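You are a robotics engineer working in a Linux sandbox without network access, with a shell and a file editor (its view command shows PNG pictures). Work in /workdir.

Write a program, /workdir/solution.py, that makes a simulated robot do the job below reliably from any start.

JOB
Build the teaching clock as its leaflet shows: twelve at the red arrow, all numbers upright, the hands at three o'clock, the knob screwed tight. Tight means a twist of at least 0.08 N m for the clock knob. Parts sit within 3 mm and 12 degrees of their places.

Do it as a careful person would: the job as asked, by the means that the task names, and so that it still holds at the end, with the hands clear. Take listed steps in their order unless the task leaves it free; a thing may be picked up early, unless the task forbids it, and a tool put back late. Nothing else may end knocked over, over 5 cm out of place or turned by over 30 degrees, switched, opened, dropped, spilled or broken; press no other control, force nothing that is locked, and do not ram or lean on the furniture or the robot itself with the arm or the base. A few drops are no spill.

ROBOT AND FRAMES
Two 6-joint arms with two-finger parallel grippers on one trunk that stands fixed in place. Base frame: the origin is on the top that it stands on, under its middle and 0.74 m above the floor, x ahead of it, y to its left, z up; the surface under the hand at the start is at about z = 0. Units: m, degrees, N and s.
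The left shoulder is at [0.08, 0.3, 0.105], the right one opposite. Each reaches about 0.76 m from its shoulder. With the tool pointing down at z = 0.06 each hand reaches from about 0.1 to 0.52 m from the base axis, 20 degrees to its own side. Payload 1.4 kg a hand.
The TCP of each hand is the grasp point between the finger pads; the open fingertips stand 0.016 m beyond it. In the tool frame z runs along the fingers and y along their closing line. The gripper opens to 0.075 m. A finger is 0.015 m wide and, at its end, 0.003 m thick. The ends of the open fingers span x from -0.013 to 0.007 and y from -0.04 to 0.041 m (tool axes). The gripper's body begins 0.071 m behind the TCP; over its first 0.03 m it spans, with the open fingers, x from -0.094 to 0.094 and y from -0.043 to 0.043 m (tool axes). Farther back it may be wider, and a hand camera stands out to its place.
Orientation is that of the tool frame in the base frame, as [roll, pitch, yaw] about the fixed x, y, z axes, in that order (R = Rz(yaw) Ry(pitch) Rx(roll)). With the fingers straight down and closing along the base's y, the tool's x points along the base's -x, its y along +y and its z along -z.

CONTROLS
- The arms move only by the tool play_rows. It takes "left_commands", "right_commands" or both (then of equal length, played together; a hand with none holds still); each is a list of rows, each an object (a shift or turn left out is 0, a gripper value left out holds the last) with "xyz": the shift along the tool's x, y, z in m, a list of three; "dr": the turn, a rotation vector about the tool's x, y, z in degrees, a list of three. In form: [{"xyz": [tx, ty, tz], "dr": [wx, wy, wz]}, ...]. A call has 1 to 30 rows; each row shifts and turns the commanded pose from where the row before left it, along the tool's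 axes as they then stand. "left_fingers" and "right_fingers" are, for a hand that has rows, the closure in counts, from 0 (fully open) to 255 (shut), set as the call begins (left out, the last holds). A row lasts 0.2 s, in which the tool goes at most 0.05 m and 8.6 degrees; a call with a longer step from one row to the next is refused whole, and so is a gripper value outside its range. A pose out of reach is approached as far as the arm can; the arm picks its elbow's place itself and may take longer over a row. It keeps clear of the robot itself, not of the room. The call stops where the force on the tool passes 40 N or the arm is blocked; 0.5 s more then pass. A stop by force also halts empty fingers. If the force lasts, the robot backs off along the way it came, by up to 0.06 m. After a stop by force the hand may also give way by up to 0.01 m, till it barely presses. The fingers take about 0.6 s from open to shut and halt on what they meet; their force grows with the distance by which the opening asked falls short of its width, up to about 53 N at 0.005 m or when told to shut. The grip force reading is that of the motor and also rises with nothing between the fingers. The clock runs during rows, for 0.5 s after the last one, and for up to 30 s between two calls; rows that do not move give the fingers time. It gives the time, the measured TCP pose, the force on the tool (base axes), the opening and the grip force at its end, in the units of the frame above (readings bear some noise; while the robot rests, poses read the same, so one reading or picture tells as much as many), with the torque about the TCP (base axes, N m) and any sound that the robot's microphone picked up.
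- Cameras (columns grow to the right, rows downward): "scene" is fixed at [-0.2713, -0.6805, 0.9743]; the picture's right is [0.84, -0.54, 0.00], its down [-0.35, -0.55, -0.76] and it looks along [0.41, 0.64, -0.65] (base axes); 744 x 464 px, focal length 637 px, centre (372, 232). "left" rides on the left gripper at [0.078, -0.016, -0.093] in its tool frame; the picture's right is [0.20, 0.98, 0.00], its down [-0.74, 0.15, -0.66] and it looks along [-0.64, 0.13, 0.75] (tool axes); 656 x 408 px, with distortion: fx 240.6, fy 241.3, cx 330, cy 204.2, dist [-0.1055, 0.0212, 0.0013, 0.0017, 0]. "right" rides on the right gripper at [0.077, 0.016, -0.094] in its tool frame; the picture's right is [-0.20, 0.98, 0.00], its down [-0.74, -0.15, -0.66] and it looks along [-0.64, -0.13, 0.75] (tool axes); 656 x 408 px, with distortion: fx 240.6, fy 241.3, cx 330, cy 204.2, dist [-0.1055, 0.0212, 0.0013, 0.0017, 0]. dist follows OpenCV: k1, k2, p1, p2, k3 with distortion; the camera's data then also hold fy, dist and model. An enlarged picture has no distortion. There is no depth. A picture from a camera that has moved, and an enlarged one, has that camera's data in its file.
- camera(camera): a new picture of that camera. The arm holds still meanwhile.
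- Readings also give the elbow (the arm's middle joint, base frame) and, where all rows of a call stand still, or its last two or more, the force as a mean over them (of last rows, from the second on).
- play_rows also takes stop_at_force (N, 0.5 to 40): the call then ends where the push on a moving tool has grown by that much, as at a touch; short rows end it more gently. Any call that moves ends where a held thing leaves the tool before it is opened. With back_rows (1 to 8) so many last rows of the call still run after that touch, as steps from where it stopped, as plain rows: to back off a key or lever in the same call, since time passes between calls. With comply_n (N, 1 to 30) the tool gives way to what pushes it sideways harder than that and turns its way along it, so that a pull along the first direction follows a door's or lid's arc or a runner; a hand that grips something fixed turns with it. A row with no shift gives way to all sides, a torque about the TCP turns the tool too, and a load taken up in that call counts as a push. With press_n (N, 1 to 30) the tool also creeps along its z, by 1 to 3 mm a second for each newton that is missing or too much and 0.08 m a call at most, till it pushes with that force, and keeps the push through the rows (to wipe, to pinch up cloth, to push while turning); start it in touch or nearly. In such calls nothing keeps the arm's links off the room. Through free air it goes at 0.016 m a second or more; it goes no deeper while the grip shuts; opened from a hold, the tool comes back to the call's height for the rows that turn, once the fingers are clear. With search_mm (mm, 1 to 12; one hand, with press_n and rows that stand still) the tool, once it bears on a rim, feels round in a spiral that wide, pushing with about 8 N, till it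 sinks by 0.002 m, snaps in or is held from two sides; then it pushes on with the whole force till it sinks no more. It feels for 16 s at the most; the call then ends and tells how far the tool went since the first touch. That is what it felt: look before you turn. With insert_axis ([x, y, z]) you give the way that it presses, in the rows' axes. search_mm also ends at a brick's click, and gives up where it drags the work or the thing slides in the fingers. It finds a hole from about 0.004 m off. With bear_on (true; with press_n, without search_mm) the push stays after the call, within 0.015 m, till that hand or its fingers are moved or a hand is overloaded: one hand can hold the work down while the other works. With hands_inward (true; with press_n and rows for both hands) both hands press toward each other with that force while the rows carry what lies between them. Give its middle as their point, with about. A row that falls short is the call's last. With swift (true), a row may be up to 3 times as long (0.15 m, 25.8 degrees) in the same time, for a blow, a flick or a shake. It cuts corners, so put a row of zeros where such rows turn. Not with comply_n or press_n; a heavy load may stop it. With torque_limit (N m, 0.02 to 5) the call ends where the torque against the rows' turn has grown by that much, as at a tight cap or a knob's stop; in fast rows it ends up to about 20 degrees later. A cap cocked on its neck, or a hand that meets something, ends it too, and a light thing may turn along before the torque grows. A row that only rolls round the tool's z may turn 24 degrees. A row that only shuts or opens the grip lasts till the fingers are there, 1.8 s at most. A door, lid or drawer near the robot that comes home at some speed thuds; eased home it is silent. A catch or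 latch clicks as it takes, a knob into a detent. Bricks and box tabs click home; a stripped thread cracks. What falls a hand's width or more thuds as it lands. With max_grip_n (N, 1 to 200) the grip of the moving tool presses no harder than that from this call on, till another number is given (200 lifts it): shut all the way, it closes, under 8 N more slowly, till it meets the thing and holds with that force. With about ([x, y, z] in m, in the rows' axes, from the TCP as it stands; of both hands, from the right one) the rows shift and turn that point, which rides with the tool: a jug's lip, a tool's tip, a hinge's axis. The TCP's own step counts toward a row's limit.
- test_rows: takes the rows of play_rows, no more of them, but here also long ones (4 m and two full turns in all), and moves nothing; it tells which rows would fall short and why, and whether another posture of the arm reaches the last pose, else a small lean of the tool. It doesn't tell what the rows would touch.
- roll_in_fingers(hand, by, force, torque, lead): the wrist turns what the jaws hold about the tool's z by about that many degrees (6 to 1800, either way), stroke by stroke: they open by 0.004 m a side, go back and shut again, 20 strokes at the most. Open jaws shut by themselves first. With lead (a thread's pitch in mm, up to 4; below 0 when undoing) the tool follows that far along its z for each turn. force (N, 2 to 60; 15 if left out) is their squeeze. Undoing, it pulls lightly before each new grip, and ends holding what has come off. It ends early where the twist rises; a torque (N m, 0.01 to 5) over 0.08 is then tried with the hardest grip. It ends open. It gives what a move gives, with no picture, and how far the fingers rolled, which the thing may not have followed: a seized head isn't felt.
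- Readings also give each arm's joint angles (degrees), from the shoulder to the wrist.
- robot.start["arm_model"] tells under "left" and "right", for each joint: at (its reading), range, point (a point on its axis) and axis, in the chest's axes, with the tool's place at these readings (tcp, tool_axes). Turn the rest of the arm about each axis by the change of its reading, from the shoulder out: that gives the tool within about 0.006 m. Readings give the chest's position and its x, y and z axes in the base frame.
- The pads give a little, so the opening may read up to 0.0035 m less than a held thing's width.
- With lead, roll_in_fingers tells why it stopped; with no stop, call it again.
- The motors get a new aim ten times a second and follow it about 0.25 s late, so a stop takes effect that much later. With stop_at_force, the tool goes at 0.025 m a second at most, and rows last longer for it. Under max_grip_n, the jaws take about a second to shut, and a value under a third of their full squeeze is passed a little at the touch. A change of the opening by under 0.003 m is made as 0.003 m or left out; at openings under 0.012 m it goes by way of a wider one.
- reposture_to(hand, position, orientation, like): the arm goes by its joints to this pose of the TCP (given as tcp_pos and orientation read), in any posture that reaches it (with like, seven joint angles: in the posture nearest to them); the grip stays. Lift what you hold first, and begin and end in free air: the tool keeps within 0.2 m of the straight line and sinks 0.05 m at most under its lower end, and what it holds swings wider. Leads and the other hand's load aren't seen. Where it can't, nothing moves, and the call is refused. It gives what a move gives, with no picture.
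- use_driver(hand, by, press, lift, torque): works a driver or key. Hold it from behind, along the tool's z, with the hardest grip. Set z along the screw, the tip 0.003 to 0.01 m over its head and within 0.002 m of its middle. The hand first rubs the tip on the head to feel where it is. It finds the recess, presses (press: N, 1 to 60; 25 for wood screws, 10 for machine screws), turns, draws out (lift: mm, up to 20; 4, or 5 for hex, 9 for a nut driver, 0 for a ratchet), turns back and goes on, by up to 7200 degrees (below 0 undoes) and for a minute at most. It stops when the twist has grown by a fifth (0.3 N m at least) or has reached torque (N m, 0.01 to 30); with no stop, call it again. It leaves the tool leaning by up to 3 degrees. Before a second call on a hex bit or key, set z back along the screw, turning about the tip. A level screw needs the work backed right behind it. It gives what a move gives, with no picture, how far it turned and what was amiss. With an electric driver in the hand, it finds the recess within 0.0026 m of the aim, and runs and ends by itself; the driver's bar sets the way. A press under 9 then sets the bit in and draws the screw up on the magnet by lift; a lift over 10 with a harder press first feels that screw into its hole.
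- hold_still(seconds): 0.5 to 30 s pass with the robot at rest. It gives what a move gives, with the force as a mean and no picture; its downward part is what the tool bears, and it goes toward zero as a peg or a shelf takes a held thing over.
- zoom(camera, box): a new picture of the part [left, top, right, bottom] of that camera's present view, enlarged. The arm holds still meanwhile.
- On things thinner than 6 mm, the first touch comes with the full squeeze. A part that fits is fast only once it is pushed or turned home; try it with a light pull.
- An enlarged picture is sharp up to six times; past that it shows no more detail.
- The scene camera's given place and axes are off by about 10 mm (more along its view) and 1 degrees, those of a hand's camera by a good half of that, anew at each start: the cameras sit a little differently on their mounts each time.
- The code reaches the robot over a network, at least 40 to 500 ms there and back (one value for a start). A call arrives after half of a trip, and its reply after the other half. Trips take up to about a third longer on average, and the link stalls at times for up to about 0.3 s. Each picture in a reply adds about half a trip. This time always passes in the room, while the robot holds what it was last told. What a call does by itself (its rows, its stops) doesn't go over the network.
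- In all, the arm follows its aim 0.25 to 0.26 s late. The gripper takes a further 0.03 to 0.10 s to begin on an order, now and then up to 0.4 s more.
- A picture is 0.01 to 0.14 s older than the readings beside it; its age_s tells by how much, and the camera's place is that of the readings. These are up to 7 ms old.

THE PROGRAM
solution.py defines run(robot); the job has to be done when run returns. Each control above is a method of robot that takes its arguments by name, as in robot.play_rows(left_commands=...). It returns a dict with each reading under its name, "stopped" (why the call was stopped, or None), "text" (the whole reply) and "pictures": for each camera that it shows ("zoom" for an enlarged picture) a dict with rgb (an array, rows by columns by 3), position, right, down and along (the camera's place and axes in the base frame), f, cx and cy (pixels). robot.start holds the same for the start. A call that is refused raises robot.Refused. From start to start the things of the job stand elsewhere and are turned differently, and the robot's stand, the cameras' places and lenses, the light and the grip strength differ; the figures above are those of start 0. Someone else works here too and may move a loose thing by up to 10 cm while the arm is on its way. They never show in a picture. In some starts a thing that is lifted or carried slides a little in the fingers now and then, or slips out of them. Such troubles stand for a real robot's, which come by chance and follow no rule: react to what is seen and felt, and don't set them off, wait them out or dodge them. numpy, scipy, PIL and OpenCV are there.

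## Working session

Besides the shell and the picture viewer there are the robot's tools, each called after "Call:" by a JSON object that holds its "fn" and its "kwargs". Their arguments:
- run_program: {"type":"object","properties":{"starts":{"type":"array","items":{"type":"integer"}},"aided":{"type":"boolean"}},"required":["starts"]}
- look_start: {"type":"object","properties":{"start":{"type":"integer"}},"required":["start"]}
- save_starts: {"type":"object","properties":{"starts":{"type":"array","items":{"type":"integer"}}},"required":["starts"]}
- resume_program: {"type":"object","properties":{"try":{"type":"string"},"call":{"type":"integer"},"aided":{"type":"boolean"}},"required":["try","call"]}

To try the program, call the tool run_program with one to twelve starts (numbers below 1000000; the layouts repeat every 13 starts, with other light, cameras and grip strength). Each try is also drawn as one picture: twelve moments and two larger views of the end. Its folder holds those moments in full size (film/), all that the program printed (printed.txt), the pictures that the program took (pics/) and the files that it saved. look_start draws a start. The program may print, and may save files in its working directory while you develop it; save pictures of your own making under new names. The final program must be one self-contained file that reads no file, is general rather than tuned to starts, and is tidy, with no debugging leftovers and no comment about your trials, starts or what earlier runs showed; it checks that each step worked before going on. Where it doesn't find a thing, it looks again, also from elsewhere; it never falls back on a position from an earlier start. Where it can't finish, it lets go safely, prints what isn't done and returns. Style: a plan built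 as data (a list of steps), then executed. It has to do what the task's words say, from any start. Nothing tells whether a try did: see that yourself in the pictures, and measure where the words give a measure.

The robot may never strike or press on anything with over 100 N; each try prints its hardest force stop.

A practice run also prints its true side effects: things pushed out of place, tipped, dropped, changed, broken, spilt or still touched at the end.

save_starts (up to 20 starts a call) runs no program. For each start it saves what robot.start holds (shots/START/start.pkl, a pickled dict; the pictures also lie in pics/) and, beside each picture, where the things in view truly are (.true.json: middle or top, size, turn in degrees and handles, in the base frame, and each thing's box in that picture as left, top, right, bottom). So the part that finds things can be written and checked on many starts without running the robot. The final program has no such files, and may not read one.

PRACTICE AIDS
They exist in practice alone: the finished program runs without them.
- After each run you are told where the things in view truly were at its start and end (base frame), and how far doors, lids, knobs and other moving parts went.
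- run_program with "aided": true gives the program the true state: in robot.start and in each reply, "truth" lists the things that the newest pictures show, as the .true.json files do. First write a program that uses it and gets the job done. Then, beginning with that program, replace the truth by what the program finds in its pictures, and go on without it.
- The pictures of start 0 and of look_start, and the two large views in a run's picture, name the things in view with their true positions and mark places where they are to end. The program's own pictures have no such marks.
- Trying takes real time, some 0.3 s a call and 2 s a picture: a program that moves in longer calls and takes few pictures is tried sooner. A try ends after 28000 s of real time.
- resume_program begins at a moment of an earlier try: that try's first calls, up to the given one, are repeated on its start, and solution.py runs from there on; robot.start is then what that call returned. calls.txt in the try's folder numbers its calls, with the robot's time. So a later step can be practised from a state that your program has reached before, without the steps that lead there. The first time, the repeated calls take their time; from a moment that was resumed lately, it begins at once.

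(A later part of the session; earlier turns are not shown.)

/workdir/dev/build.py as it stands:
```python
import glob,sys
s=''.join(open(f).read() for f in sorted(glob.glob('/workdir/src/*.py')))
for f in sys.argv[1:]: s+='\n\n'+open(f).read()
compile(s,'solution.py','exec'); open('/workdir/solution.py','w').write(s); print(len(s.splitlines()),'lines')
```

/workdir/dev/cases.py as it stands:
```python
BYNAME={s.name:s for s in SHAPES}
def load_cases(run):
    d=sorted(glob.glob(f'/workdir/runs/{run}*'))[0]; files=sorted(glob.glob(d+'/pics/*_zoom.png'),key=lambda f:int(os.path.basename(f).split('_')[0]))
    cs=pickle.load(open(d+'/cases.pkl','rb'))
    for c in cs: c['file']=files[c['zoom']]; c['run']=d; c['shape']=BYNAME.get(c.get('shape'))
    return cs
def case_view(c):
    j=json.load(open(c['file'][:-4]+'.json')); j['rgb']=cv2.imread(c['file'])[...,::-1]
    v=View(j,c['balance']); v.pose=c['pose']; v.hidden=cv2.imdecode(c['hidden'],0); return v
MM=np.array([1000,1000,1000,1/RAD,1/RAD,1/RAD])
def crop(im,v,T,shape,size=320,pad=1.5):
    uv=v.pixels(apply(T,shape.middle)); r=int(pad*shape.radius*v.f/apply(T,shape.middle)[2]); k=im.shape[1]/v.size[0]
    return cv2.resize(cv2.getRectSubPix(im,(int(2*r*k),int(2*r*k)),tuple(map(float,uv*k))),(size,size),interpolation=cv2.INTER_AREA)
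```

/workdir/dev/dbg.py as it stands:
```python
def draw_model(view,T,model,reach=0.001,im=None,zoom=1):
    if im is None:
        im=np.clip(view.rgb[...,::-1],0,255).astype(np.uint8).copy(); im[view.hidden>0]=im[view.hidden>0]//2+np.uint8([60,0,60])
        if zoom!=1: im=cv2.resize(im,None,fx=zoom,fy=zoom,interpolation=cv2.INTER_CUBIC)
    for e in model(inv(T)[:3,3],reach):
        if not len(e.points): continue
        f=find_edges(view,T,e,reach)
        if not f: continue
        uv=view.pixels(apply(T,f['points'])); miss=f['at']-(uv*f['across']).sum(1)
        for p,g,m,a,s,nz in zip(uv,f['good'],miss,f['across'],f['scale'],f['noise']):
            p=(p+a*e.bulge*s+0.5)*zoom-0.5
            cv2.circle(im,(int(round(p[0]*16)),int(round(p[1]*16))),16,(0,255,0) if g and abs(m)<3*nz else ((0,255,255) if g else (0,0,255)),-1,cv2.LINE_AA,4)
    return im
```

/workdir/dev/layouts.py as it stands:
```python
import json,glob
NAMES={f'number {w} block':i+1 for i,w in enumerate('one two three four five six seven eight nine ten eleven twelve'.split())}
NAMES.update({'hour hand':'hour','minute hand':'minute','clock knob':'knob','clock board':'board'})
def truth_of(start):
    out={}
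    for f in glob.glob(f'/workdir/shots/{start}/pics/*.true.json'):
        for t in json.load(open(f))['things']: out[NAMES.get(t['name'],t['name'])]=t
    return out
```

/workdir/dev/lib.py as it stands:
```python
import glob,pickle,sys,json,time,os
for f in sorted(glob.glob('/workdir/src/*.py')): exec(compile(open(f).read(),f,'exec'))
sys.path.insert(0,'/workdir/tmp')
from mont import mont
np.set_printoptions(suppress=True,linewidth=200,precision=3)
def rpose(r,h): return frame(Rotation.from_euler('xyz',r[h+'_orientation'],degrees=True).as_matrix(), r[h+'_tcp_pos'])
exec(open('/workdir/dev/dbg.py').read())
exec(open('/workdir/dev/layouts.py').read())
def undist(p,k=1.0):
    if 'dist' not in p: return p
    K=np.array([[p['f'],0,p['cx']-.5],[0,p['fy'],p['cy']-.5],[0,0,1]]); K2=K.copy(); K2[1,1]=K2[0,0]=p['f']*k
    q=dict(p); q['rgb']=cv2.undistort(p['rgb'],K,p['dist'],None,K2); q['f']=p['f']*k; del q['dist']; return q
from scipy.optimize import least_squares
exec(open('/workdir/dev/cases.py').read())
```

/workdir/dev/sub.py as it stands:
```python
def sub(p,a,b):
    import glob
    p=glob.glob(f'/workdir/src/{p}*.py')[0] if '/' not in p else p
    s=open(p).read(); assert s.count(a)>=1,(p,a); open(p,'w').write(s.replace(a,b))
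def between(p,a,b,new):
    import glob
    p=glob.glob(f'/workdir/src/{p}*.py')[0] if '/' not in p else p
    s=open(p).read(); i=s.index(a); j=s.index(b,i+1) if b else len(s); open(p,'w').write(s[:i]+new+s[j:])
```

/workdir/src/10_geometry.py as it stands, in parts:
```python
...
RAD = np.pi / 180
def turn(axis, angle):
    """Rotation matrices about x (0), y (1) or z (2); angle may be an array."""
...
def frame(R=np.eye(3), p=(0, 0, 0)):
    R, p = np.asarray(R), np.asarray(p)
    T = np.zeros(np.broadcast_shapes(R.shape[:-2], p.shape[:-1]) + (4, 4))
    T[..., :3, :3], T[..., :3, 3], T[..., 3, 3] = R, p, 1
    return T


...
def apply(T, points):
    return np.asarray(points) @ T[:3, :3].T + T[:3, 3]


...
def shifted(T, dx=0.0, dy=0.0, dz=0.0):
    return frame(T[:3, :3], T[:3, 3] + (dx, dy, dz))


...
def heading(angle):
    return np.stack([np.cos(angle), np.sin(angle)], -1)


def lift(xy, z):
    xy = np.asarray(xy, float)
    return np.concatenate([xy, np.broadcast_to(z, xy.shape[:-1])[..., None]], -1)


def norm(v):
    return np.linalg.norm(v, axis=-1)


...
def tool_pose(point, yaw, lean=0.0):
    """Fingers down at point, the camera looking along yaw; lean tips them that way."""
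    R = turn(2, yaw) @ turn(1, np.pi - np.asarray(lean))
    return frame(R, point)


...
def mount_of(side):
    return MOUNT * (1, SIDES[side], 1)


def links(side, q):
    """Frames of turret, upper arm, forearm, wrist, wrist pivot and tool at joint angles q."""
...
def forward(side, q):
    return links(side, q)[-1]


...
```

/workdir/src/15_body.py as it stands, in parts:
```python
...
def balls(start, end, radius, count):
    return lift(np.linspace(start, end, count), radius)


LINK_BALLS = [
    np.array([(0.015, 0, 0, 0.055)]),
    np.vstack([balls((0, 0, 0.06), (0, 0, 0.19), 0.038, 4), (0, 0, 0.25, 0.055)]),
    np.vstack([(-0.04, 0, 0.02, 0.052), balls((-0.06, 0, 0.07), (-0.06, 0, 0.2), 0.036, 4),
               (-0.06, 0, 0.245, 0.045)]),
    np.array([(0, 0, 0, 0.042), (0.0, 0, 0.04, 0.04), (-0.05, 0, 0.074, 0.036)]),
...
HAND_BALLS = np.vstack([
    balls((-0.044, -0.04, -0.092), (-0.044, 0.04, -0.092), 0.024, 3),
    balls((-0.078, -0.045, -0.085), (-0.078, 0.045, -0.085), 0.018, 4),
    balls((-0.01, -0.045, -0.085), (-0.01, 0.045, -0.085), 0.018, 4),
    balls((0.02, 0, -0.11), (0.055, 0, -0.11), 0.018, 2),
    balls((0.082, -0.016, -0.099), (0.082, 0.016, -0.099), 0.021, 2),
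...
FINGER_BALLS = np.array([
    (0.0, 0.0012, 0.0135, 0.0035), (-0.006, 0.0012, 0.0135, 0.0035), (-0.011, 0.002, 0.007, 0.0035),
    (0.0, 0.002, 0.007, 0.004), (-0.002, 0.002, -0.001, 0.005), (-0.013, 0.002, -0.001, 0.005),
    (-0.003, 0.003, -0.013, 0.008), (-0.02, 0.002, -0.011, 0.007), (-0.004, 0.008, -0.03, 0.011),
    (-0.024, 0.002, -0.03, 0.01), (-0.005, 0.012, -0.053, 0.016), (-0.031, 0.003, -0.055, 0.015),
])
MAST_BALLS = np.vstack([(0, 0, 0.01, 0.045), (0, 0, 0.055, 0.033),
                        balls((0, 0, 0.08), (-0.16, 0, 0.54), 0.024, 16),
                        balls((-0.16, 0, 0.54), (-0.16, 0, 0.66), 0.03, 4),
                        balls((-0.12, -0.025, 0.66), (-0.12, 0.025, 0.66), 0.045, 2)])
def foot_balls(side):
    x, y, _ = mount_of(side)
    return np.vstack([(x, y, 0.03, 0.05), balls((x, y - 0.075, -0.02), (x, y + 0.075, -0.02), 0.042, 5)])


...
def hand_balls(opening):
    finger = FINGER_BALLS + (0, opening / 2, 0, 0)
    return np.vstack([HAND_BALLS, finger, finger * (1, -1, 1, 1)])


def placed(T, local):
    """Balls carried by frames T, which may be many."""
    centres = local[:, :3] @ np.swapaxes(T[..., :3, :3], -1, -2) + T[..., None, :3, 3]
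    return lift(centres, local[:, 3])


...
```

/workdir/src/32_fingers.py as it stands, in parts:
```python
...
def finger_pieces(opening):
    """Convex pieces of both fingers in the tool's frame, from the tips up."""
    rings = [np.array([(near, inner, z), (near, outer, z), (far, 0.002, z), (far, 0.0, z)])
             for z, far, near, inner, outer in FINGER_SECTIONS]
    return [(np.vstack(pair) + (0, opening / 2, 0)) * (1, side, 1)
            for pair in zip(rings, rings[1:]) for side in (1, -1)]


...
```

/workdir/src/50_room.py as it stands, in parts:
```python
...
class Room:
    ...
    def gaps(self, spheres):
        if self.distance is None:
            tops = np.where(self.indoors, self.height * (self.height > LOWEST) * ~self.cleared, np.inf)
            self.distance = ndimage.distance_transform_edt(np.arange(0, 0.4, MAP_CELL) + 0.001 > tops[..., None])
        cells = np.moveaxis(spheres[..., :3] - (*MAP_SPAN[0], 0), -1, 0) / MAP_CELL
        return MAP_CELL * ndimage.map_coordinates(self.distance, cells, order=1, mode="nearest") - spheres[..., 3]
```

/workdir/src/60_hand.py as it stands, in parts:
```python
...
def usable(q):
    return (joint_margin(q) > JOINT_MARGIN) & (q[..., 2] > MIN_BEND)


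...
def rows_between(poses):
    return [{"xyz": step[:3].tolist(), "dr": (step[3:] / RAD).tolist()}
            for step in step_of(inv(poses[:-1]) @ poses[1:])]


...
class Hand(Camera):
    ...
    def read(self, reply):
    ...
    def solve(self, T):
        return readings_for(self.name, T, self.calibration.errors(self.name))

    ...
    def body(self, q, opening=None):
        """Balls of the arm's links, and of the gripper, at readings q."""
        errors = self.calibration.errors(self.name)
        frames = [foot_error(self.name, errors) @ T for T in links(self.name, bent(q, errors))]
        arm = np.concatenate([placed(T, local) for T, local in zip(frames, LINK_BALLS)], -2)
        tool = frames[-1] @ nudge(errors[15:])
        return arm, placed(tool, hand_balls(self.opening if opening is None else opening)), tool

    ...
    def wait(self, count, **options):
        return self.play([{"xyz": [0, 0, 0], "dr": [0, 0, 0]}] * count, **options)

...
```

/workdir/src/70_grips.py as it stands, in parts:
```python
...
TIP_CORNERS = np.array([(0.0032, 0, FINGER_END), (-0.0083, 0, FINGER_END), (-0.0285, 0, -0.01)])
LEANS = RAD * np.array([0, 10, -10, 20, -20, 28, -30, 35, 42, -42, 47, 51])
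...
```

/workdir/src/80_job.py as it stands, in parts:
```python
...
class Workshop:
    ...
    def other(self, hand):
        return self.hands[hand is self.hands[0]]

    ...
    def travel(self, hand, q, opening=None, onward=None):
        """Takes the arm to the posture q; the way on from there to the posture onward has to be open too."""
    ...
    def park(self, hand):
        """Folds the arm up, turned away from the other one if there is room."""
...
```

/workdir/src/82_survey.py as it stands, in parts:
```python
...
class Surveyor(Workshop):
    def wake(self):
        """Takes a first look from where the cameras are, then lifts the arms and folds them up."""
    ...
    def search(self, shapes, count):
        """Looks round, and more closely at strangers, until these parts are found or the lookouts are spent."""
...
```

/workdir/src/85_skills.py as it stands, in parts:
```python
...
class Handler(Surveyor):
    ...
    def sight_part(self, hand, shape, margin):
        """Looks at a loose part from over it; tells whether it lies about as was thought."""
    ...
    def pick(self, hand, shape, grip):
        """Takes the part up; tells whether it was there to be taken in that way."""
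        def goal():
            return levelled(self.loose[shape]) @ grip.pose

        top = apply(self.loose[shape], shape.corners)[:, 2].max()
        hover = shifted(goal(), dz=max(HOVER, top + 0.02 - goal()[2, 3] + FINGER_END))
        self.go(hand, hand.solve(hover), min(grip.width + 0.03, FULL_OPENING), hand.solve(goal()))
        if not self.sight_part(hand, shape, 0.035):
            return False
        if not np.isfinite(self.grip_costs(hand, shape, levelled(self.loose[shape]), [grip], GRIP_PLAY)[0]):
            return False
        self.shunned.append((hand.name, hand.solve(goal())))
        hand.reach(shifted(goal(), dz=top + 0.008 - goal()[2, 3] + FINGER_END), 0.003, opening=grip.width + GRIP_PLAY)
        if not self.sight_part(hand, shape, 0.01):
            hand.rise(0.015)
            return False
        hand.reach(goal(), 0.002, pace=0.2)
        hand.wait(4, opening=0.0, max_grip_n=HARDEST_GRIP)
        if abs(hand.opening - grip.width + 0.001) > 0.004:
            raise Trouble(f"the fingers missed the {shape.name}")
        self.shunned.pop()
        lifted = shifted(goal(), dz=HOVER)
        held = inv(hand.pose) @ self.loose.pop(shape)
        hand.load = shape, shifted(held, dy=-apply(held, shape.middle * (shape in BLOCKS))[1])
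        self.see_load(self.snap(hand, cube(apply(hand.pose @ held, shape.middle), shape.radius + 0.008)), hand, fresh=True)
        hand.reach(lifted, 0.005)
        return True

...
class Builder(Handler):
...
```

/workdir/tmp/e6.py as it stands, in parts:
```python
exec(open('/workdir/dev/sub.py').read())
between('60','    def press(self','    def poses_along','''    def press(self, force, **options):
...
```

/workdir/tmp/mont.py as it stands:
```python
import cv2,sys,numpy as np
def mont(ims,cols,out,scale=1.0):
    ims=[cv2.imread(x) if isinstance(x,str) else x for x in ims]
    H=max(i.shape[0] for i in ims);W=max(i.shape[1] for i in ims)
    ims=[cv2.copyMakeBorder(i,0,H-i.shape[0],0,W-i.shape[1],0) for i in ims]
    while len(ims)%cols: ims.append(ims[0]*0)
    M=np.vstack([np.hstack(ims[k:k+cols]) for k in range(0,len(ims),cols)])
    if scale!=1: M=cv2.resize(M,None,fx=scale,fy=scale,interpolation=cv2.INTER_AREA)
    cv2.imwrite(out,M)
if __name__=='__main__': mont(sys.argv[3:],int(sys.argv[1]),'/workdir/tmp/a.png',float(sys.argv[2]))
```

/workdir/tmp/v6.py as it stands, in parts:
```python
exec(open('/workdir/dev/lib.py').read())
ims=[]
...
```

Call:
{"fn": "resume_program", "kwargs": {"try": "026_start11", "call": 276}}

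```text
start 11: the program ran to its end; ended at 386 s after 12 calls; force stops 0; side effects: none; picture: runs/029_start11/film.png
truly, at the start (base frame, m): clock board middle [0.302, 0.157, 0.025], turned -97.0 degrees; number one block middle [0.166, -0.042, 0.013], turned 64.0 degrees; number two block middle [0.41, 0.548, 0.013], turned 119.0 degrees; number three block middle [0.33, -0.093, 0.013], turned 15.0 degrees; number four block middle [0.361, 0.496, 0.013], turned -86.0 degrees; number five block middle [0.251, -0.094, 0.013], turned -77.0 degrees; number six block middle [0.494, -0.185, 0.013], turned -11.0 degrees; number seven block middle [0.492, 0.434, 0.013], turned 153.0 degrees; number eight block middle [0.112, -0.125, 0.013], turned -81.0 degrees; number nine block middle [0.508, 0.326, 0.013], turned 66.0 degrees; number ten block middle [0.528, -0.08, 0.013], turned -126.0 degrees; number eleven block middle [0.38, 0.359, 0.013], turned 71.0 degrees; number twelve block middle [0.084, 0.546, 0.013], turned -156.0 degrees; hour hand middle [0.159, 0.53, 0.005], turned -178.0 degrees; minute hand middle [0.217, -0.173, 0.005], turned -109.0 degrees; clock knob middle [0.258, 0.455, 0.008], turned -87.0 degrees
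truly, at the end (base frame, m): clock board middle [0.302, 0.157, 0.025], turned -97.0 degrees; number three block middle [0.29, 0.063, 0.022], turned -97.0 degrees; number four block middle [0.244, 0.082, 0.022], turned -97.0 degrees; number five block middle [0.214, 0.12, 0.022], turned -97.0 degrees; number six block middle [0.207, 0.169, 0.022], turned -97.0 degrees; number seven block middle [0.226, 0.215, 0.022], turned -97.0 degrees; number eight block middle [0.265, 0.244, 0.022], turned -96.0 degrees; number nine block middle [0.314, 0.25, 0.022], turned -97.0 degrees; number ten block middle [0.528, -0.08, 0.013], turned -126.0 degrees; number eleven block middle [0.38, 0.359, 0.013], turned 71.0 degrees; number twelve block middle [0.084, 0.546, 0.013], turned -156.0 degrees; hour hand middle [0.159, 0.53, 0.005], turned -178.0 degrees; minute hand middle [0.217, -0.173, 0.005], turned -109.0 degrees; clock knob middle [0.258, 0.455, 0.008], turned -87.0 degrees; long wall middle [0.307, -0.31, 0.041], turned -90.0 degrees; long divider middle [0.265, -0.31, 0.041], turned -90.0 degrees
[167, 0, 501, 208] [0.461 0.019 0.086] 418.5 322.0 403.2 [ 0.019 -0.57 ]
[150, 0, 500, 218] [0.461 0.019 0.086] 398.0 340.4 386.1 [ 0.025 -0.511]
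None [0.461 0.019 0.086] 240.6 330.0 204.2 [ 0.032 -0.438]
[167, 0, 501, 208] [0.46  0.019 0.084] 418.5 322.0 403.2 [ 0.036 -0.395]
[150, 0, 500, 218] [0.46  0.019 0.084] 398.0 340.4 386.1 [ 0.037 -0.387]
[0, 0, 656, 408] [0.46  0.019 0.084] 209.0 333.0 207.3 [ 0.039 -0.392]
[167, 10, 501, 218] [0.46  0.019 0.084] 420.8 321.9 384.1 [ 0.037 -0.387]
[200, 0, 460, 162] [0.46  0.019 0.084] 534.0 330.0 505.2 [ 0.037 -0.386]
[167, 0, 501, 208] [0.46  0.02  0.085] 418.5 322.0 403.2 [ 0.037 -0.387]
[150, 0, 500, 218] [0.46  0.02  0.085] 398.0 340.4 386.1 [ 0.037 -0.388]
None [0.46  0.02  0.085] 240.6 330.0 204.2 [ 0.037 -0.384]
```

```bash
cd /workdir; cat > tmp/s1.py <<'EOF'
import glob,re,numpy as np
S={'follow':[],'glide':[]}; D=[]
for f in sorted(glob.glob('runs/026_*/trace.txt')):
    last=None; prev=None; q=None
    for l in open(f):
        m=re.match(r'\[(\d+)\] (\w+)',l)
        if not m: continue
        k=m[2]
        if k in S: last=k; q=l.strip()[:70] if k=='follow' else q
        if k=='see_board' and 'surprise' in l and last: 
            s=float(l.split('surprise')[1].split()[0]); S[last].append(s)
            if s>25: print(f[5:16],m[1],last,s,q)
        if k=='note' and 'err' in l:
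            e=np.array(l.split('[')[2].split(']')[0].split(),float); name=l.split('err')[0].split('note')[1]
            if prev and prev[0]==name and last=='glide' and prev[2]=='follow' and int(m[1])-prev[3]<4:
                D.append(np.linalg.norm(e-prev[1]))
                if D[-1]>3: print('pick',f[5:16],m[1],e-prev[1],q)
            prev=(name,e,last,int(m[1]))
for k,v in S.items(): print(k,len(v),np.percentile(v,[50,90,97,99]))
print(len(D),np.percentile(D,[50,90,97,99]))
EOF
python tmp/s1.py
```

```text
pick 026_start11 305 [ 5.6 -3.3 11.3] [302] follow left 2 q [ 35.  52.  48.  39.  69. -22.] miss [ 0.1 -0.2 
follow 256 [1.98   4.13   6.011  6.9575]
glide 505 [0.68   2.456  3.6316 6.1708]
143 [0.80622577 1.75889424 2.37948452 2.75929395]
```

```bash
cd /workdir; cat src/10_geometry.py | sed -n 75,160p; cat > dev/guard.py <<'EOF'
import pickle,re
def run(robot):
    b=Builder(robot); b.wake(); rnd=np.random.default_rng(5); out=[]
    for side,target,count in (('right','left',330),('left','left',330),('left','mast',170),('right','mast',170)):
        hand=b.hands[side=='right']; other=b.other(hand)
        b.park(other)
        b.travel(hand,RAD*np.array([30,-5,95,70,90,0]))
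        centre=mount_of('left')[:2] if target=='left' else np.zeros(2)
        for opening in (0.045,0.0):
            hand.wait(4,opening=opening); n=0
            while n<count//2:
                a=rnd.uniform(-2.2,2.2); d=heading(a)
                T0=tool_pose(np.zeros(3),rnd.uniform(-np.pi,np.pi),rnd.choice(LEANS))
                if opening==0 and rnd.random()<0.6: T0=tool_pose(np.zeros(3),rnd.uniform(-np.pi,np.pi),rnd.uniform(0,55*RAD))@frame(turn(2,rnd.uniform(-np.pi,np.pi)))
                T0=shifted(T0,dz=rnd.uniform(0.002,0.014)-apply(T0,TIP_CORNERS)[:,2].min())
                radii=np.arange(0.22,0.03,-0.003)
                Ts=np.array([shifted(T0,*(centre+r*d)) for r in radii]); q=hand.solve(Ts)
                arm,grip,tool=hand.body(np.nan_to_num(q))
                obst=np.vstack([foot_balls('left'),MAST_BALLS[:8],other.body(other.q)[0]])
                gap=gaps(np.concatenate([grip,arm[:,6:]],1),obst).min(1)
                if target=='left' and side=='left': gap=np.minimum(gap,gaps(grip,arm[:,:6]).min(1))
                if not (gap<0).any(): continue
                last=min(np.argmax(gap<0)+2,len(radii)); first=last-20
                if first<0 or not usable(q[first:last]).all() or abs(np.diff(q[first:last],axis=0)).max()>0.2: continue
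                up=hand.solve(shifted(Ts[first],dz=0.05))
                if not usable(up): continue
                mid=RAD*np.array([0,-5,95,70,90,0]); mid[[0,5]]=(up[[0,5]]*(0.8,1))
                path=np.vstack([between(hand.q,mid,3)[1:],between(mid,up,6)[1:]])
                poses=np.concatenate([[hand.aim],forward(side,path),forward(side,q[first:last])])
                try: text=robot.test_rows(**{side+'_commands':rows_between(poses)})['text']
                except robot.Refused as e: text='refused '+str(e)
                out.append(dict(side=side,target=target,opening=hand.opening,q=q[first:last],other=other.q,text=text,lead=len(path))); n+=1
        hand.parked=False
    pickle.dump(out,open('guard.pkl','wb'))
EOF
cat > /tmp/e.py <<'EOF'
exec(open('/workdir/dev/sub.py').read())
sub('85','''hand.solve(goal()))
        if not self.sight_part(hand, shape, 0.035):''','''hand.solve(goal()))
        hand.wait(4)
        if not self.sight_part(hand, shape, 0.035):''')
EOF
python /tmp/e.py; python dev/build.py dev/guard.py
```

```text
def heading(angle):
    return np.stack([np.cos(angle), np.sin(angle)], -1)


def lift(xy, z):
    xy = np.asarray(xy, float)
    return np.concatenate([xy, np.broadcast_to(z, xy.shape[:-1])[..., None]], -1)


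def norm(v):
    return np.linalg.norm(v, axis=-1)


def unit(v):
    return v / np.maximum(norm(v), 1e-12)[..., None]


def tool_pose(point, yaw, lean=0.0):
    """Fingers down at point, the camera looking along yaw; lean tips them that way."""
    R = turn(2, yaw) @ turn(1, np.pi - np.asarray(lean))
    return frame(R, point)


# ---------------------------------------------------------------------------
# Arm kinematics
# ---------------------------------------------------------------------------

SIDES = {"left": 1, "right": -1}
JOINT_RANGE = RAD * np.array([[-148, 173], [-88, 118], [2, 175], [-88, 88], [2, 178], [-118, 118]])
MOUNT = np.array([0.06, 0.3, 0.105])
SHOULDER, UPPER_ARM, FOREARM, ELBOW_CRANK, WRIST = 0.02, 0.264, 0.245, 0.06, 0.074
TCP_OFFSET = np.array([0.044, 0.0, 0.1663])


def mount_of(side):
    return MOUNT * (1, SIDES[side], 1)


def links(side, q):
    """Frames of turret, upper arm, forearm, wrist, wrist pivot and tool at joint angles q."""
    s, q = SIDES[side], np.asarray(q)
    turret = frame(turn(2, -s * q[..., 0]), mount_of(side))
    upper = turret @ frame(turn(1, q[..., 1]), (SHOULDER, 0, 0))
    fore = upper @ frame(turn(1, q[..., 2]), (0, 0, UPPER_ARM))
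    wrist = fore @ frame(turn(1, q[..., 3]), (-ELBOW_CRANK, 0, FOREARM))
    pivot = wrist @ frame(turn(0, -s * (q[..., 4] - np.pi / 2)), (0, 0, WRIST))
    tool = pivot @ frame(turn(2, -s * q[..., 5])) @ frame(p=TCP_OFFSET)
    return turret, upper, fore, wrist, pivot, tool


def forward(side, q):
    return links(side, q)[-1]


def inverse(side, T):
    """Joint angles for tool poses T; NaN where the arm is too short."""
    s, R = SIDES[side], T[..., :3, :3]
    pivot = T[..., :3, 3] - R @ TCP_OFFSET - mount_of(side)
    azimuth = np.arctan2(pivot[..., 1], pivot[..., 0])
    local = turn(2, -azimuth) @ R
    pitch = np.arctan2(local[..., 0, 2], local[..., 2, 2]) % (2 * np.pi)
    swing = -np.arcsin(np.clip(local[..., 1, 2], -1, 1))
    rest = turn(0, -swing) @ turn(1, -pitch) @ local
    roll = np.arctan2(rest[..., 1, 0], rest[..., 0, 0])
    out = np.hypot(pivot[..., 0], pivot[..., 1]) - SHOULDER - WRIST * np.sin(pitch)
    up = pivot[..., 2] - WRIST * np.cos(pitch)
    fore = np.hypot(FOREARM, ELBOW_CRANK)
    cosine = (out ** 2 + up ** 2 - UPPER_ARM ** 2 - fore ** 2) / (2 * UPPER_ARM * fore)
    bend = np.arccos(np.where(abs(cosine) <= 1, cosine, np.nan))
    shoulder = np.arctan2(out, up) - np.arctan2(fore * np.sin(bend), UPPER_ARM + fore * cosine)
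    elbow = bend + np.arctan2(ELBOW_CRANK, FOREARM)
    return np.stack([-s * azimuth, shoulder, elbow, pitch - shoulder - elbow,
                     np.pi / 2 - s * swing, -s * roll], -1)


def joint_margin(q):
    """Distance to the nearest joint stop; negative when out of range or reach."""
    margin = np.minimum(q - JOINT_RANGE[:, 0], JOINT_RANGE[:, 1] - q).min(-1)
    return np.nan_to_num(margin, nan=-1.0)
2777 lines
```

Call:
{"fn": "run_program", "kwargs": {"starts": [0], "aided": true}}

```text
start 0: the program ran to its end; ended at 230 s after 1024 calls; force stops 0; side effects: none; picture: runs/030_start0/film.png
truly, at the start (base frame, m): clock board middle [0.305, 0.127, 0.025], turned -93.0 degrees; number one block middle [0.469, -0.209, 0.013], turned 0.0 degrees; number two block middle [0.133, 0.547, 0.013], turned -51.0 degrees; number three block middle [0.309, -0.056, 0.013], turned 125.0 degrees; number four block middle [0.387, 0.418, 0.013], turned -154.0 degrees; number five block middle [0.155, -0.052, 0.013], turned 23.0 degrees; number six block middle [0.284, -0.121, 0.013], turned -107.0 degrees; number seven block middle [0.14, 0.257, 0.013], turned -173.0 degrees; number eight block middle [0.061, 0.101, 0.013], turned -133.0 degrees; number nine block middle [0.347, 0.33, 0.013], turned 145.0 degrees; number ten block middle [0.154, -0.137, 0.013], turned 4.0 degrees; number twelve block middle [0.239, 0.614, 0.013], turned 82.0 degrees; minute hand middle [0.332, -0.255, 0.005], turned -132.0 degrees; clock knob middle [0.303, 0.56, 0.008], turned 8.0 degrees; long wall middle [0.257, -0.36, 0.041], turned -90.0 degrees; long divider middle [0.215, -0.36, 0.041], turned -90.0 degrees
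truly, at the end (base frame, m): clock board middle [0.305, 0.127, 0.025], turned -93.0 degrees; number one block middle [0.469, -0.209, 0.013], turned 0.0 degrees; number three block middle [0.309, -0.056, 0.013], turned 125.0 degrees; number four block middle [0.387, 0.418, 0.013], turned -154.0 degrees; number five block middle [0.155, -0.052, 0.013], turned 23.0 degrees; number six block middle [0.284, -0.121, 0.013], turned -107.0 degrees; number seven block middle [0.14, 0.257, 0.013], turned -173.0 degrees; number eight block middle [0.061, 0.101, 0.013], turned -133.0 degrees; number nine block middle [0.347, 0.33, 0.013], turned 145.0 degrees; number eleven block middle [0.206, 0.52, 0.013], turned 84.0 degrees; number twelve block middle [0.239, 0.614, 0.013], turned 82.0 degrees; hour hand middle [0.195, 0.443, 0.005], turned -63.0 degrees; minute hand middle [0.332, -0.255, 0.005], turned -132.0 degrees; clock knob middle [0.303, 0.56, 0.008], turned 8.0 degrees; long wall middle [0.257, -0.36, 0.041], turned -90.0 degrees; long divider middle [0.215, -0.36, 0.041], turned -90.0 degrees
```

```bash
cd /workdir; cat > tmp/g1.py <<'EOF'
exec(open('/workdir/dev/lib.py').read())
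import re,collections
D=pickle.load(open('runs/030_start0/guard.pkl','rb'))
print(collections.Counter((d['side'],d['target'],re.sub(r'[\d.]+','',(re.findall(r'\(row \d+: ([^;)]*)',d['text']) or [d['text'][:40]])[0])) for d in D))
for d in D[:3]: print(d['text'][:400])
B=[]
for d in D:
    m=re.search(r'fall short: row ([\d, ]+) \(row (\d+): ([^;)]*)(?:; short by ([\d.]+))?',d['text'])
    if not m: d['k']=None; B.append(d); continue
    rows=[int(x) for x in m[1].replace(',',' ').split()]
    k=rows[0]-d['lead']-1
    if k<0: continue
    d['k']=k; d['why']=m[3]; d['short']=float(m[4] or 0); B.append(d)
pickle.dump(B,open('tmp/guard.pkl','wb')); print(len(B),sum(d['k'] is None for d in B),sum(d['k']==0 for d in B))
def body(side,q,o):
    L=links(side,q); return np.concatenate([placed(T,l) for T,l in zip(L,LINK_BALLS)],-2),placed(L[-1],hand_balls(o))
st=collections.defaultdict(list)
for d in B:
    if not d['k']: continue
    q=d['q'][d['k']-1]; arm,grip=body(d['side'],q,d['opening'])
    me=np.vstack([grip,arm[6:]]); oth=body('left',d['other'] if d['side']=='right' else q,0.075)[0]
    ob=np.vstack([foot_balls('left'),MAST_BALLS[:8],oth[:6 if d['side']=='left' else None]])
    G=norm(me[:,None,:3]-ob[:,:3])-me[:,3:]-ob[:,3]
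    if d['side']=='left': G[len(grip):,14:]=1
    i,j=np.unravel_index(G.argmin(),G.shape)
    a='hand%d'%i if i<len(HAND_BALLS) else 'finger' if i<len(grip) else 'arm%d'%(i-len(grip)+6)
    a='hand' if a.startswith('hand') and i<11 else 'cam' if a.startswith('hand') else a
    o='foot' if j==0 else 'plate' if j<6 else 'mast%d'%min(j-6,2) if j<14 else 'link%d'%(j-14)
    st[d['side'],d['target'],d['why'][-12:],a,o].append(G.min()*1000)
for k,v in sorted(st.items()):
    if len(v)>3: print(k,len(v),np.percentile(v,[0,10,50,90,100]).round())
EOF
python tmp/g1.py
```

```text
Counter({('right', 'left', "the arm would meet the robot's body"): 187, ('left', 'left', 'every row is in reach'): 183, ('left', 'left', "the arm would meet the robot's body"): 147, ('right', 'mast', "the arm would meet the robot's body"): 134, ('left', 'mast', "the arm would meet the robot's body"): 124, ('right', 'left', 'the arm would meet the other arm'): 105, ('left', 'mast', 'every row is in reach'): 42, ('right', 'left', 'every row is in reach'): 38, ('right', 'mast', 'every row is in reach'): 36, ('left', 'mast', 'the arm would meet the other arm'): 4})
every row is in reach
right hand would fall short: row 22, 23, 24, 25, 26, 27, 28, 29 (row 22: the arm would meet the robot's body; short by 0.004 m and 0.0 degrees; no clear posture reaches the last pose from here)
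right hand would fall short: row 25, 26, 27, 28, 29 (row 25: the arm would meet the robot's body; short by 0.004 m and 0.0 degrees; no clear posture reaches the last pose from here; it does with the tool turned by [16.0, 20.0, 16.0] degrees about the base axes)
887 299 26
('left', 'left', "robot's body", 'cam', 'link0') 14 [-2. -2.  1.  8. 13.]
('left', 'left', "robot's body", 'cam', 'link1') 7 [-0.  0.  1.  5.  9.]
('left', 'left', "robot's body", 'finger', 'plate') 18 [ 1.  2. 10. 18. 23.]
('left', 'left', "robot's body", 'hand', 'link0') 77 [-2.  1. 11. 20. 30.]
('left', 'left', "robot's body", 'hand', 'plate') 5 [10. 14. 19. 22. 24.]
('left', 'mast', "robot's body", 'cam', 'mast2') 4 [1. 2. 5. 8. 9.]
('left', 'mast', "robot's body", 'finger', 'mast0') 30 [-1.  5.  9. 13. 16.]
('left', 'mast', "robot's body", 'finger', 'mast1') 6 [ 9.  9. 11. 13. 13.]
('left', 'mast', "robot's body", 'hand', 'mast1') 8 [-2. -1.  8. 11. 11.]
('left', 'mast', "robot's body", 'hand', 'mast2') 33 [-3. -1.  6. 13. 18.]
('right', 'left', 'he other arm', 'arm11', 'link5') 11 [-1.  5. 10. 13. 15.]
('right', 'left', 'he other arm', 'arm14', 'link2') 34 [ 5. 11. 13. 16. 17.]
('right', 'left', 'he other arm', 'arm14', 'link3') 19 [ 7.  7. 10. 14. 15.]
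('right', 'left', 'he other arm', 'cam', 'link1') 4 [-2. -1.  0.  2.  3.]
('right', 'left', 'he other arm', 'hand', 'link0') 22 [-2. -2.  3. 11. 13.]
('right', 'left', "robot's body", 'arm14', 'link2') 11 [ 4. 21. 24. 29. 36.]
('right', 'left', "robot's body", 'cam', 'plate') 5 [16. 16. 26. 30. 31.]
('right', 'left', "robot's body", 'finger', 'foot') 4 [12. 12. 13. 18. 20.]
('right', 'left', "robot's body", 'finger', 'plate') 91 [-0.  8. 15. 21. 30.]
('right', 'left', "robot's body", 'hand', 'link0') 35 [-0.  5. 12. 21. 32.]
('right', 'mast', "robot's body", 'arm14', 'mast2') 4 [3. 3. 6. 9. 9.]
('right', 'mast', "robot's body", 'cam', 'mast1') 5 [1. 2. 5. 7. 8.]
('right', 'mast', "robot's body", 'cam', 'mast2') 8 [-3. -2.  7. 11. 11.]
('right', 'mast', "robot's body", 'finger', 'mast0') 28 [ 0.  1.  8. 14. 18.]
('right', 'mast', "robot's body", 'finger', 'mast1') 7 [10. 11. 12. 15. 15.]
('right', 'mast', "robot's body", 'hand', 'mast1') 6 [ 1.  4. 11. 14. 16.]
('right', 'mast', "robot's body", 'hand', 'mast2') 26 [-2. -2.  9. 20. 22.]
```

```bash
cd /workdir; sed -n 1,40p src/32_fingers.py; cat > tmp/g2.py <<'EOF'
exec(open('/workdir/dev/lib.py').read())
B=pickle.load(open('tmp/guard.pkl','rb'))
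# free-space carving: every accepted pose's finger corners are outside the guard's obstacle
ims=[]
for target,c in (('left',mount_of('left')*(1,1,0)),('mast',np.zeros(3))):
    for zlo,zhi in((0,0.02),(0.02,0.045),(0.045,0.075)):
        im=np.full((420,420,3),255,np.uint8); S=1400
        for r in (0.05,0.1): cv2.circle(im,(210,210),int(r*S),(200,200,200),1)
        for d in B:
            if d['target']!=target or d['k']==0: continue
            T=forward(d['side'],d['q'][-1 if d['k'] is None else d['k']-1])
            P=[]
            for piece in finger_pieces(d['opening']):
                a=apply(T,piece); i,j=np.triu_indices(len(a),1); t=np.linspace(0,1,8)[:,None,None]
                P.append((a[i]*t+a[j]*(1-t)).reshape(-1,3))
            P=np.vstack(P)-c; P=P[(P[:,2]>zlo)&(P[:,2]<zhi)]
            u=np.int32(np.stack([210-P[:,1]*S,210-P[:,0]*S],1)); u=u[(u>=0).all(1)&(u<420).all(1)]
            im[u[:,1],u[:,0]]=(0,0,0) if d['side']=='right' else (200,0,0)
        ims.append(im)
mont(ims,3,'tmp/a.png')
EOF
python tmp/g2.py
```

```text
# ---------------------------------------------------------------------------
# Silhouettes, and the fingers in a hand's own picture
# ---------------------------------------------------------------------------

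FULL_OPENING, FINGER_END = 0.075, 0.016
FINGER_SECTIONS = [  # z, far x, near x, inner y, outer y
    (0.016, -0.0083, 0.0032, 0.0, 0.0028),
    (-0.010, -0.0285, 0.0035, 0.0, 0.0077),
    (-0.050, -0.0380, 0.0040, 0.002, 0.0247),
    (-0.072, -0.0490, 0.0040, 0.002, 0.0247),
]


def finger_pieces(opening):
    """Convex pieces of both fingers in the tool's frame, from the tips up."""
    rings = [np.array([(near, inner, z), (near, outer, z), (far, 0.002, z), (far, 0.0, z)])
             for z, far, near, inner, outer in FINGER_SECTIONS]
    return [(np.vstack(pair) + (0, opening / 2, 0)) * (1, side, 1)
            for pair in zip(rings, rings[1:]) for side in (1, -1)]


def prism(outline, bottom, top):
    return np.vstack([lift(outline, bottom), lift(outline, top)])


def silhouette(pieces, eye, spacing, inset=0.0, drawn=None):
    """Points on the outline of a body of convex pieces as seen from eye, with their directions."""
    ahead = unit(np.vstack(pieces).mean(0) - eye)
    right = unit(np.cross(ahead, (0.3, 0.9, 0.1)))
    axes = np.stack([right, np.cross(ahead, right)], 1)

    def seen(points):
        return (points - eye) @ axes / np.maximum((points - eye) @ ahead, 1e-3)[:, None]

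    rims = [p[cv2.convexHull(np.float32(1e3 * seen(p)), returnPoints=False)[:, 0]] for p in pieces]
    found = []
    for rim in rims[:drawn]:
        sides = np.roll(rim, -1, 0) - rim
```

View /workdir/tmp/a.png

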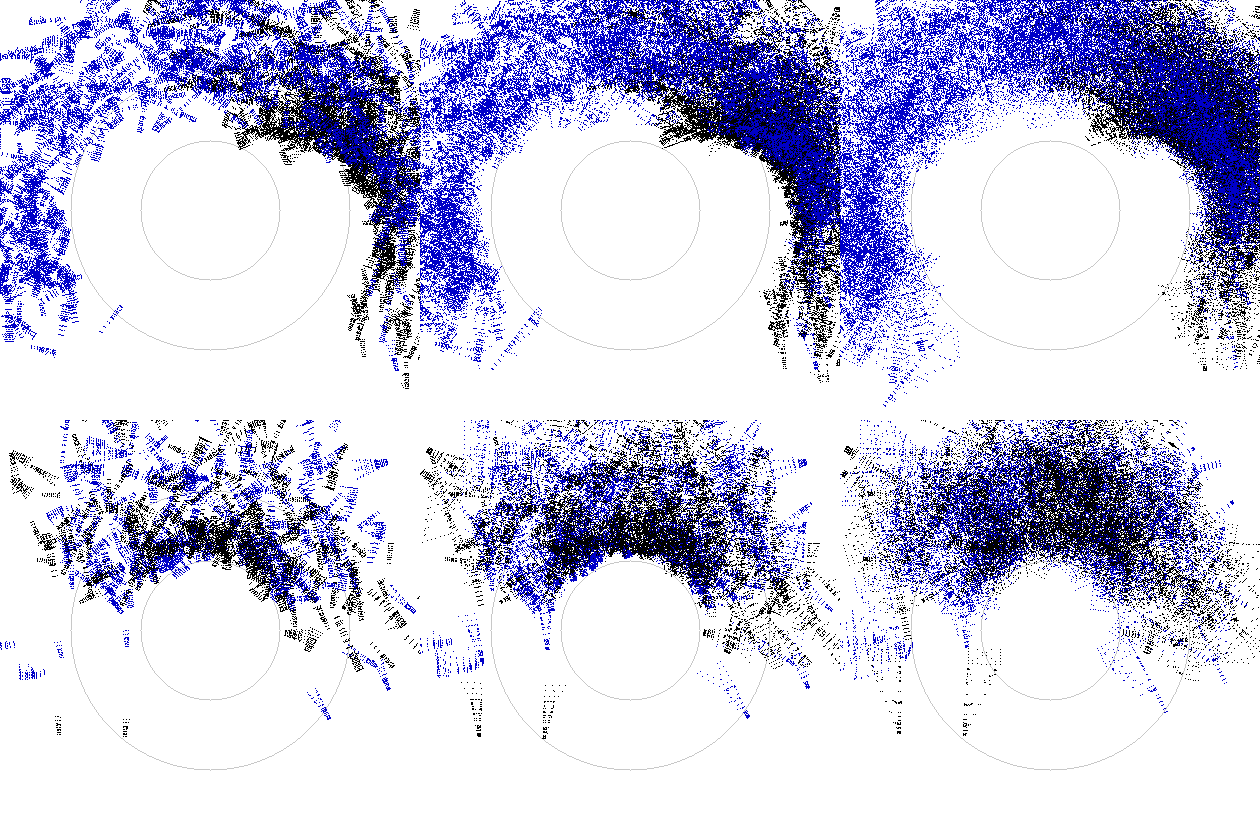

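```bash
cd /workdir; cat > tmp/g3.py <<'EOF'
exec(open('/workdir/dev/lib.py').read())
import collections
B=[d for d in pickle.load(open('tmp/guard.pkl','rb')) if d['k']!=0]
for d in B:
    k=d['k']; q=d['q'][-1] if k is None else (d['q'][k-1]+d['q'][k])/2
    d['L']=np.array(links(d['side'],q)); d['O']=np.array(links('left',d['other'])) if d['side']=='right' else d['L']
L=np.array([d['L'] for d in B]); O=np.array([d['O'] for d in B]); op=np.array([d['opening'] for d in B]); free=np.array([d['k'] is None for d in B]); own=np.array([d['side']=='left' for d in B])
P0=dict(ax=-44,az=-92,ay=40,ar=24, bx=-78,bz=-85,by=45,br=18, cx=-10,cz=-85,cy=45,cr=18, mz=-110,mr=18, kx=82,kz=-99,ky=16,kr=21,
        fz=0,fy=70,fr=50,fx=0, gz=30,gr=50,gy=0, tx=15,tz=0,tr=55,ty=0, m0=54,m1=42,m2=32, arm=12, opn=0, upper=0)
names=list(P0); x0=np.array([P0[n] for n in names],float)
def parts(x):
    p=dict(zip(names,x/1000)); g=type('P',(),p)
    hand=np.vstack([balls((g.ax,-g.ay,g.az),(g.ax,g.ay,g.az),g.ar,3),balls((g.bx,-g.by,g.bz),(g.bx,g.by,g.bz),g.br,4),balls((g.cx,-g.cy,g.cz),(g.cx,g.cy,g.cz),g.cr,4),
      balls((0.02,0,g.mz),(0.055,0,g.mz),g.mr,2),balls((g.kx,-g.ky,g.kz),(g.kx,g.ky,g.kz),g.kr,2)])
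    f=FINGER_BALLS+np.array([0,1,0,0])*((op*(1-10*g.opn)+0.075*10*g.opn)/2)[:,None,None]
    loc=np.concatenate([np.broadcast_to(hand,(len(B),)+hand.shape),f,f*(1,-1,1,1)],1)
    T=L[:,5]; grip=lift(np.einsum('nij,nkj->nki',T[:,:3,:3],loc[...,:3])+T[:,None,:3,3],loc[...,3])
    arm=np.concatenate([placed(L[:,i],LINK_BALLS[i]) for i in (2,3,4)],1)
    foot=np.vstack([balls((0.06+g.fx,0.3-g.fy,g.fz),(0.06+g.fx,0.3+g.fy,g.fz),g.fr,7),balls((0.06,0.3-g.gy,g.gz),(0.06,0.3+g.gy,g.gz),g.gr,3)])
    mast=MAST_BALLS[:8].copy(); mast[0,3]=g.m0; mast[1,3]=g.m1; mast[2:,3]=g.m2
    tur=placed(O[:,0],balls((g.tx,-g.ty,g.tz),(g.tx,g.ty,g.tz),g.tr,2))
    up=placed(O[:,1],LINK_BALLS[1]+(0,0,0,g.upper))
    me=np.concatenate([grip,arm],1)
    G=dict(foot=gaps(me,foot),mast=gaps(me,mast),tur=gaps(me,tur),up=gaps(me,up))
    n=grip.shape[1]
    for k in('foot','tur','up'): G[k][own,n:]=1
    G['up'][:,n:]-=g.arm
    return G,n
def res(x):
    G,n=parts(x); g=np.min([v.min(1) for v in G.values()],0)*1000
    return np.concatenate([np.where(free,np.minimum(g,0),g),(x-x0)/12])
r=least_squares(res,x0+0.5,loss='soft_l1',f_scale=2,diff_step=None,x_scale=1,max_nfev=60)
print({n:round(v) for n,v in zip(names,r.x)})
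G,n=parts(r.x); e=res(r.x)[:len(B)]
print(np.percentile(e[~free],[1,5,25,50,75,95,99]),np.percentile(e[free],[1,5,25]))
st=collections.defaultdict(list)
for i,d in enumerate(B):
    if free[i]: continue
    k=min(G,key=lambda k:G[k][i].min()); j=G[k][i].argmin()
    st[d['side'],k,'hand' if j<11 else 'cam' if j<15 else 'finger' if j<n else 'arm',d['opening']>0.02].append(e[i])
for k,v in sorted(st.items()):
    if len(v)>5: print(k,len(v),np.percentile(v,[0,10,50,90,100]).round())
EOF
time python tmp/g3.py
```

```text
{'ax': -3, 'az': -87, 'ay': 43, 'ar': -3, 'bx': -68, 'bz': -67, 'by': 23, 'br': 25, 'cx': -7, 'cz': -85, 'cy': 34, 'cr': 7, 'mz': -106, 'mr': 14, 'kx': 79, 'kz': -105, 'ky': 15, 'kr': 15, 'fz': 40, 'fy': 68, 'fr': 44, 'fx': 4, 'gz': 30, 'gr': 50, 'gy': 0, 'tx': 23, 'tz': 7, 'tr': 51, 'ty': 4, 'm0': 52, 'm1': 46, 'm2': 23, 'arm': 2, 'opn': -3, 'upper': 7}
[-9.849 -5.627 -1.534  0.329  2.214  6.005 11.365] [-13.327  -7.48    0.   ]
('left', 'foot', 'cam', True) 6 [-22. -13.   1.   2.   2.]
('left', 'foot', 'finger', False) 22 [-6. -4. -1.  1.  3.]
('left', 'foot', 'finger', True) 61 [-9. -4. -0.  3.  6.]
('left', 'foot', 'hand', False) 9 [-16. -15.  -3.   1.   1.]
('left', 'foot', 'hand', True) 13 [-3. -2.  1.  6.  9.]
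('left', 'mast', 'finger', False) 14 [-9. -3. -1.  0.  0.]
('left', 'mast', 'finger', True) 43 [-9. -4. -0.  4.  6.]
('left', 'mast', 'hand', False) 14 [-7. -3. -1.  3.  4.]
('left', 'mast', 'hand', True) 10 [-7. -6.  1.  9. 14.]
('right', 'foot', 'finger', False) 53 [-3. -2. -0.  2.  5.]
('right', 'foot', 'finger', True) 92 [-4. -2.  1.  5. 12.]
('right', 'foot', 'hand', False) 28 [-10.  -6.  -2.   3.   6.]
('right', 'foot', 'hand', True) 7 [-2. -2.  2.  9. 10.]
('right', 'mast', 'cam', False) 6 [-3. -2.  1. 10. 14.]
('right', 'mast', 'finger', False) 20 [-7. -3.  0.  4.  6.]
('right', 'mast', 'finger', True) 33 [-7. -4. -1.  4.  7.]
('right', 'mast', 'hand', False) 10 [-1.  0.  2.  6.  6.]
('right', 'mast', 'hand', True) 11 [-3.  1.  7. 12. 15.]
('right', 'tur', 'hand', False) 9 [-8. -6. -3.  1.  1.]
('right', 'tur', 'hand', True) 9 [-1.  0.  5.  8. 13.]
('right', 'up', 'arm', False) 33 [-6. -4.  1.  4.  5.]
('right', 'up', 'arm', True) 19 [-11.  -4.   1.   4.   5.]
real	0m24.172s
user	0m21.460s
sys	0m4.967s
```

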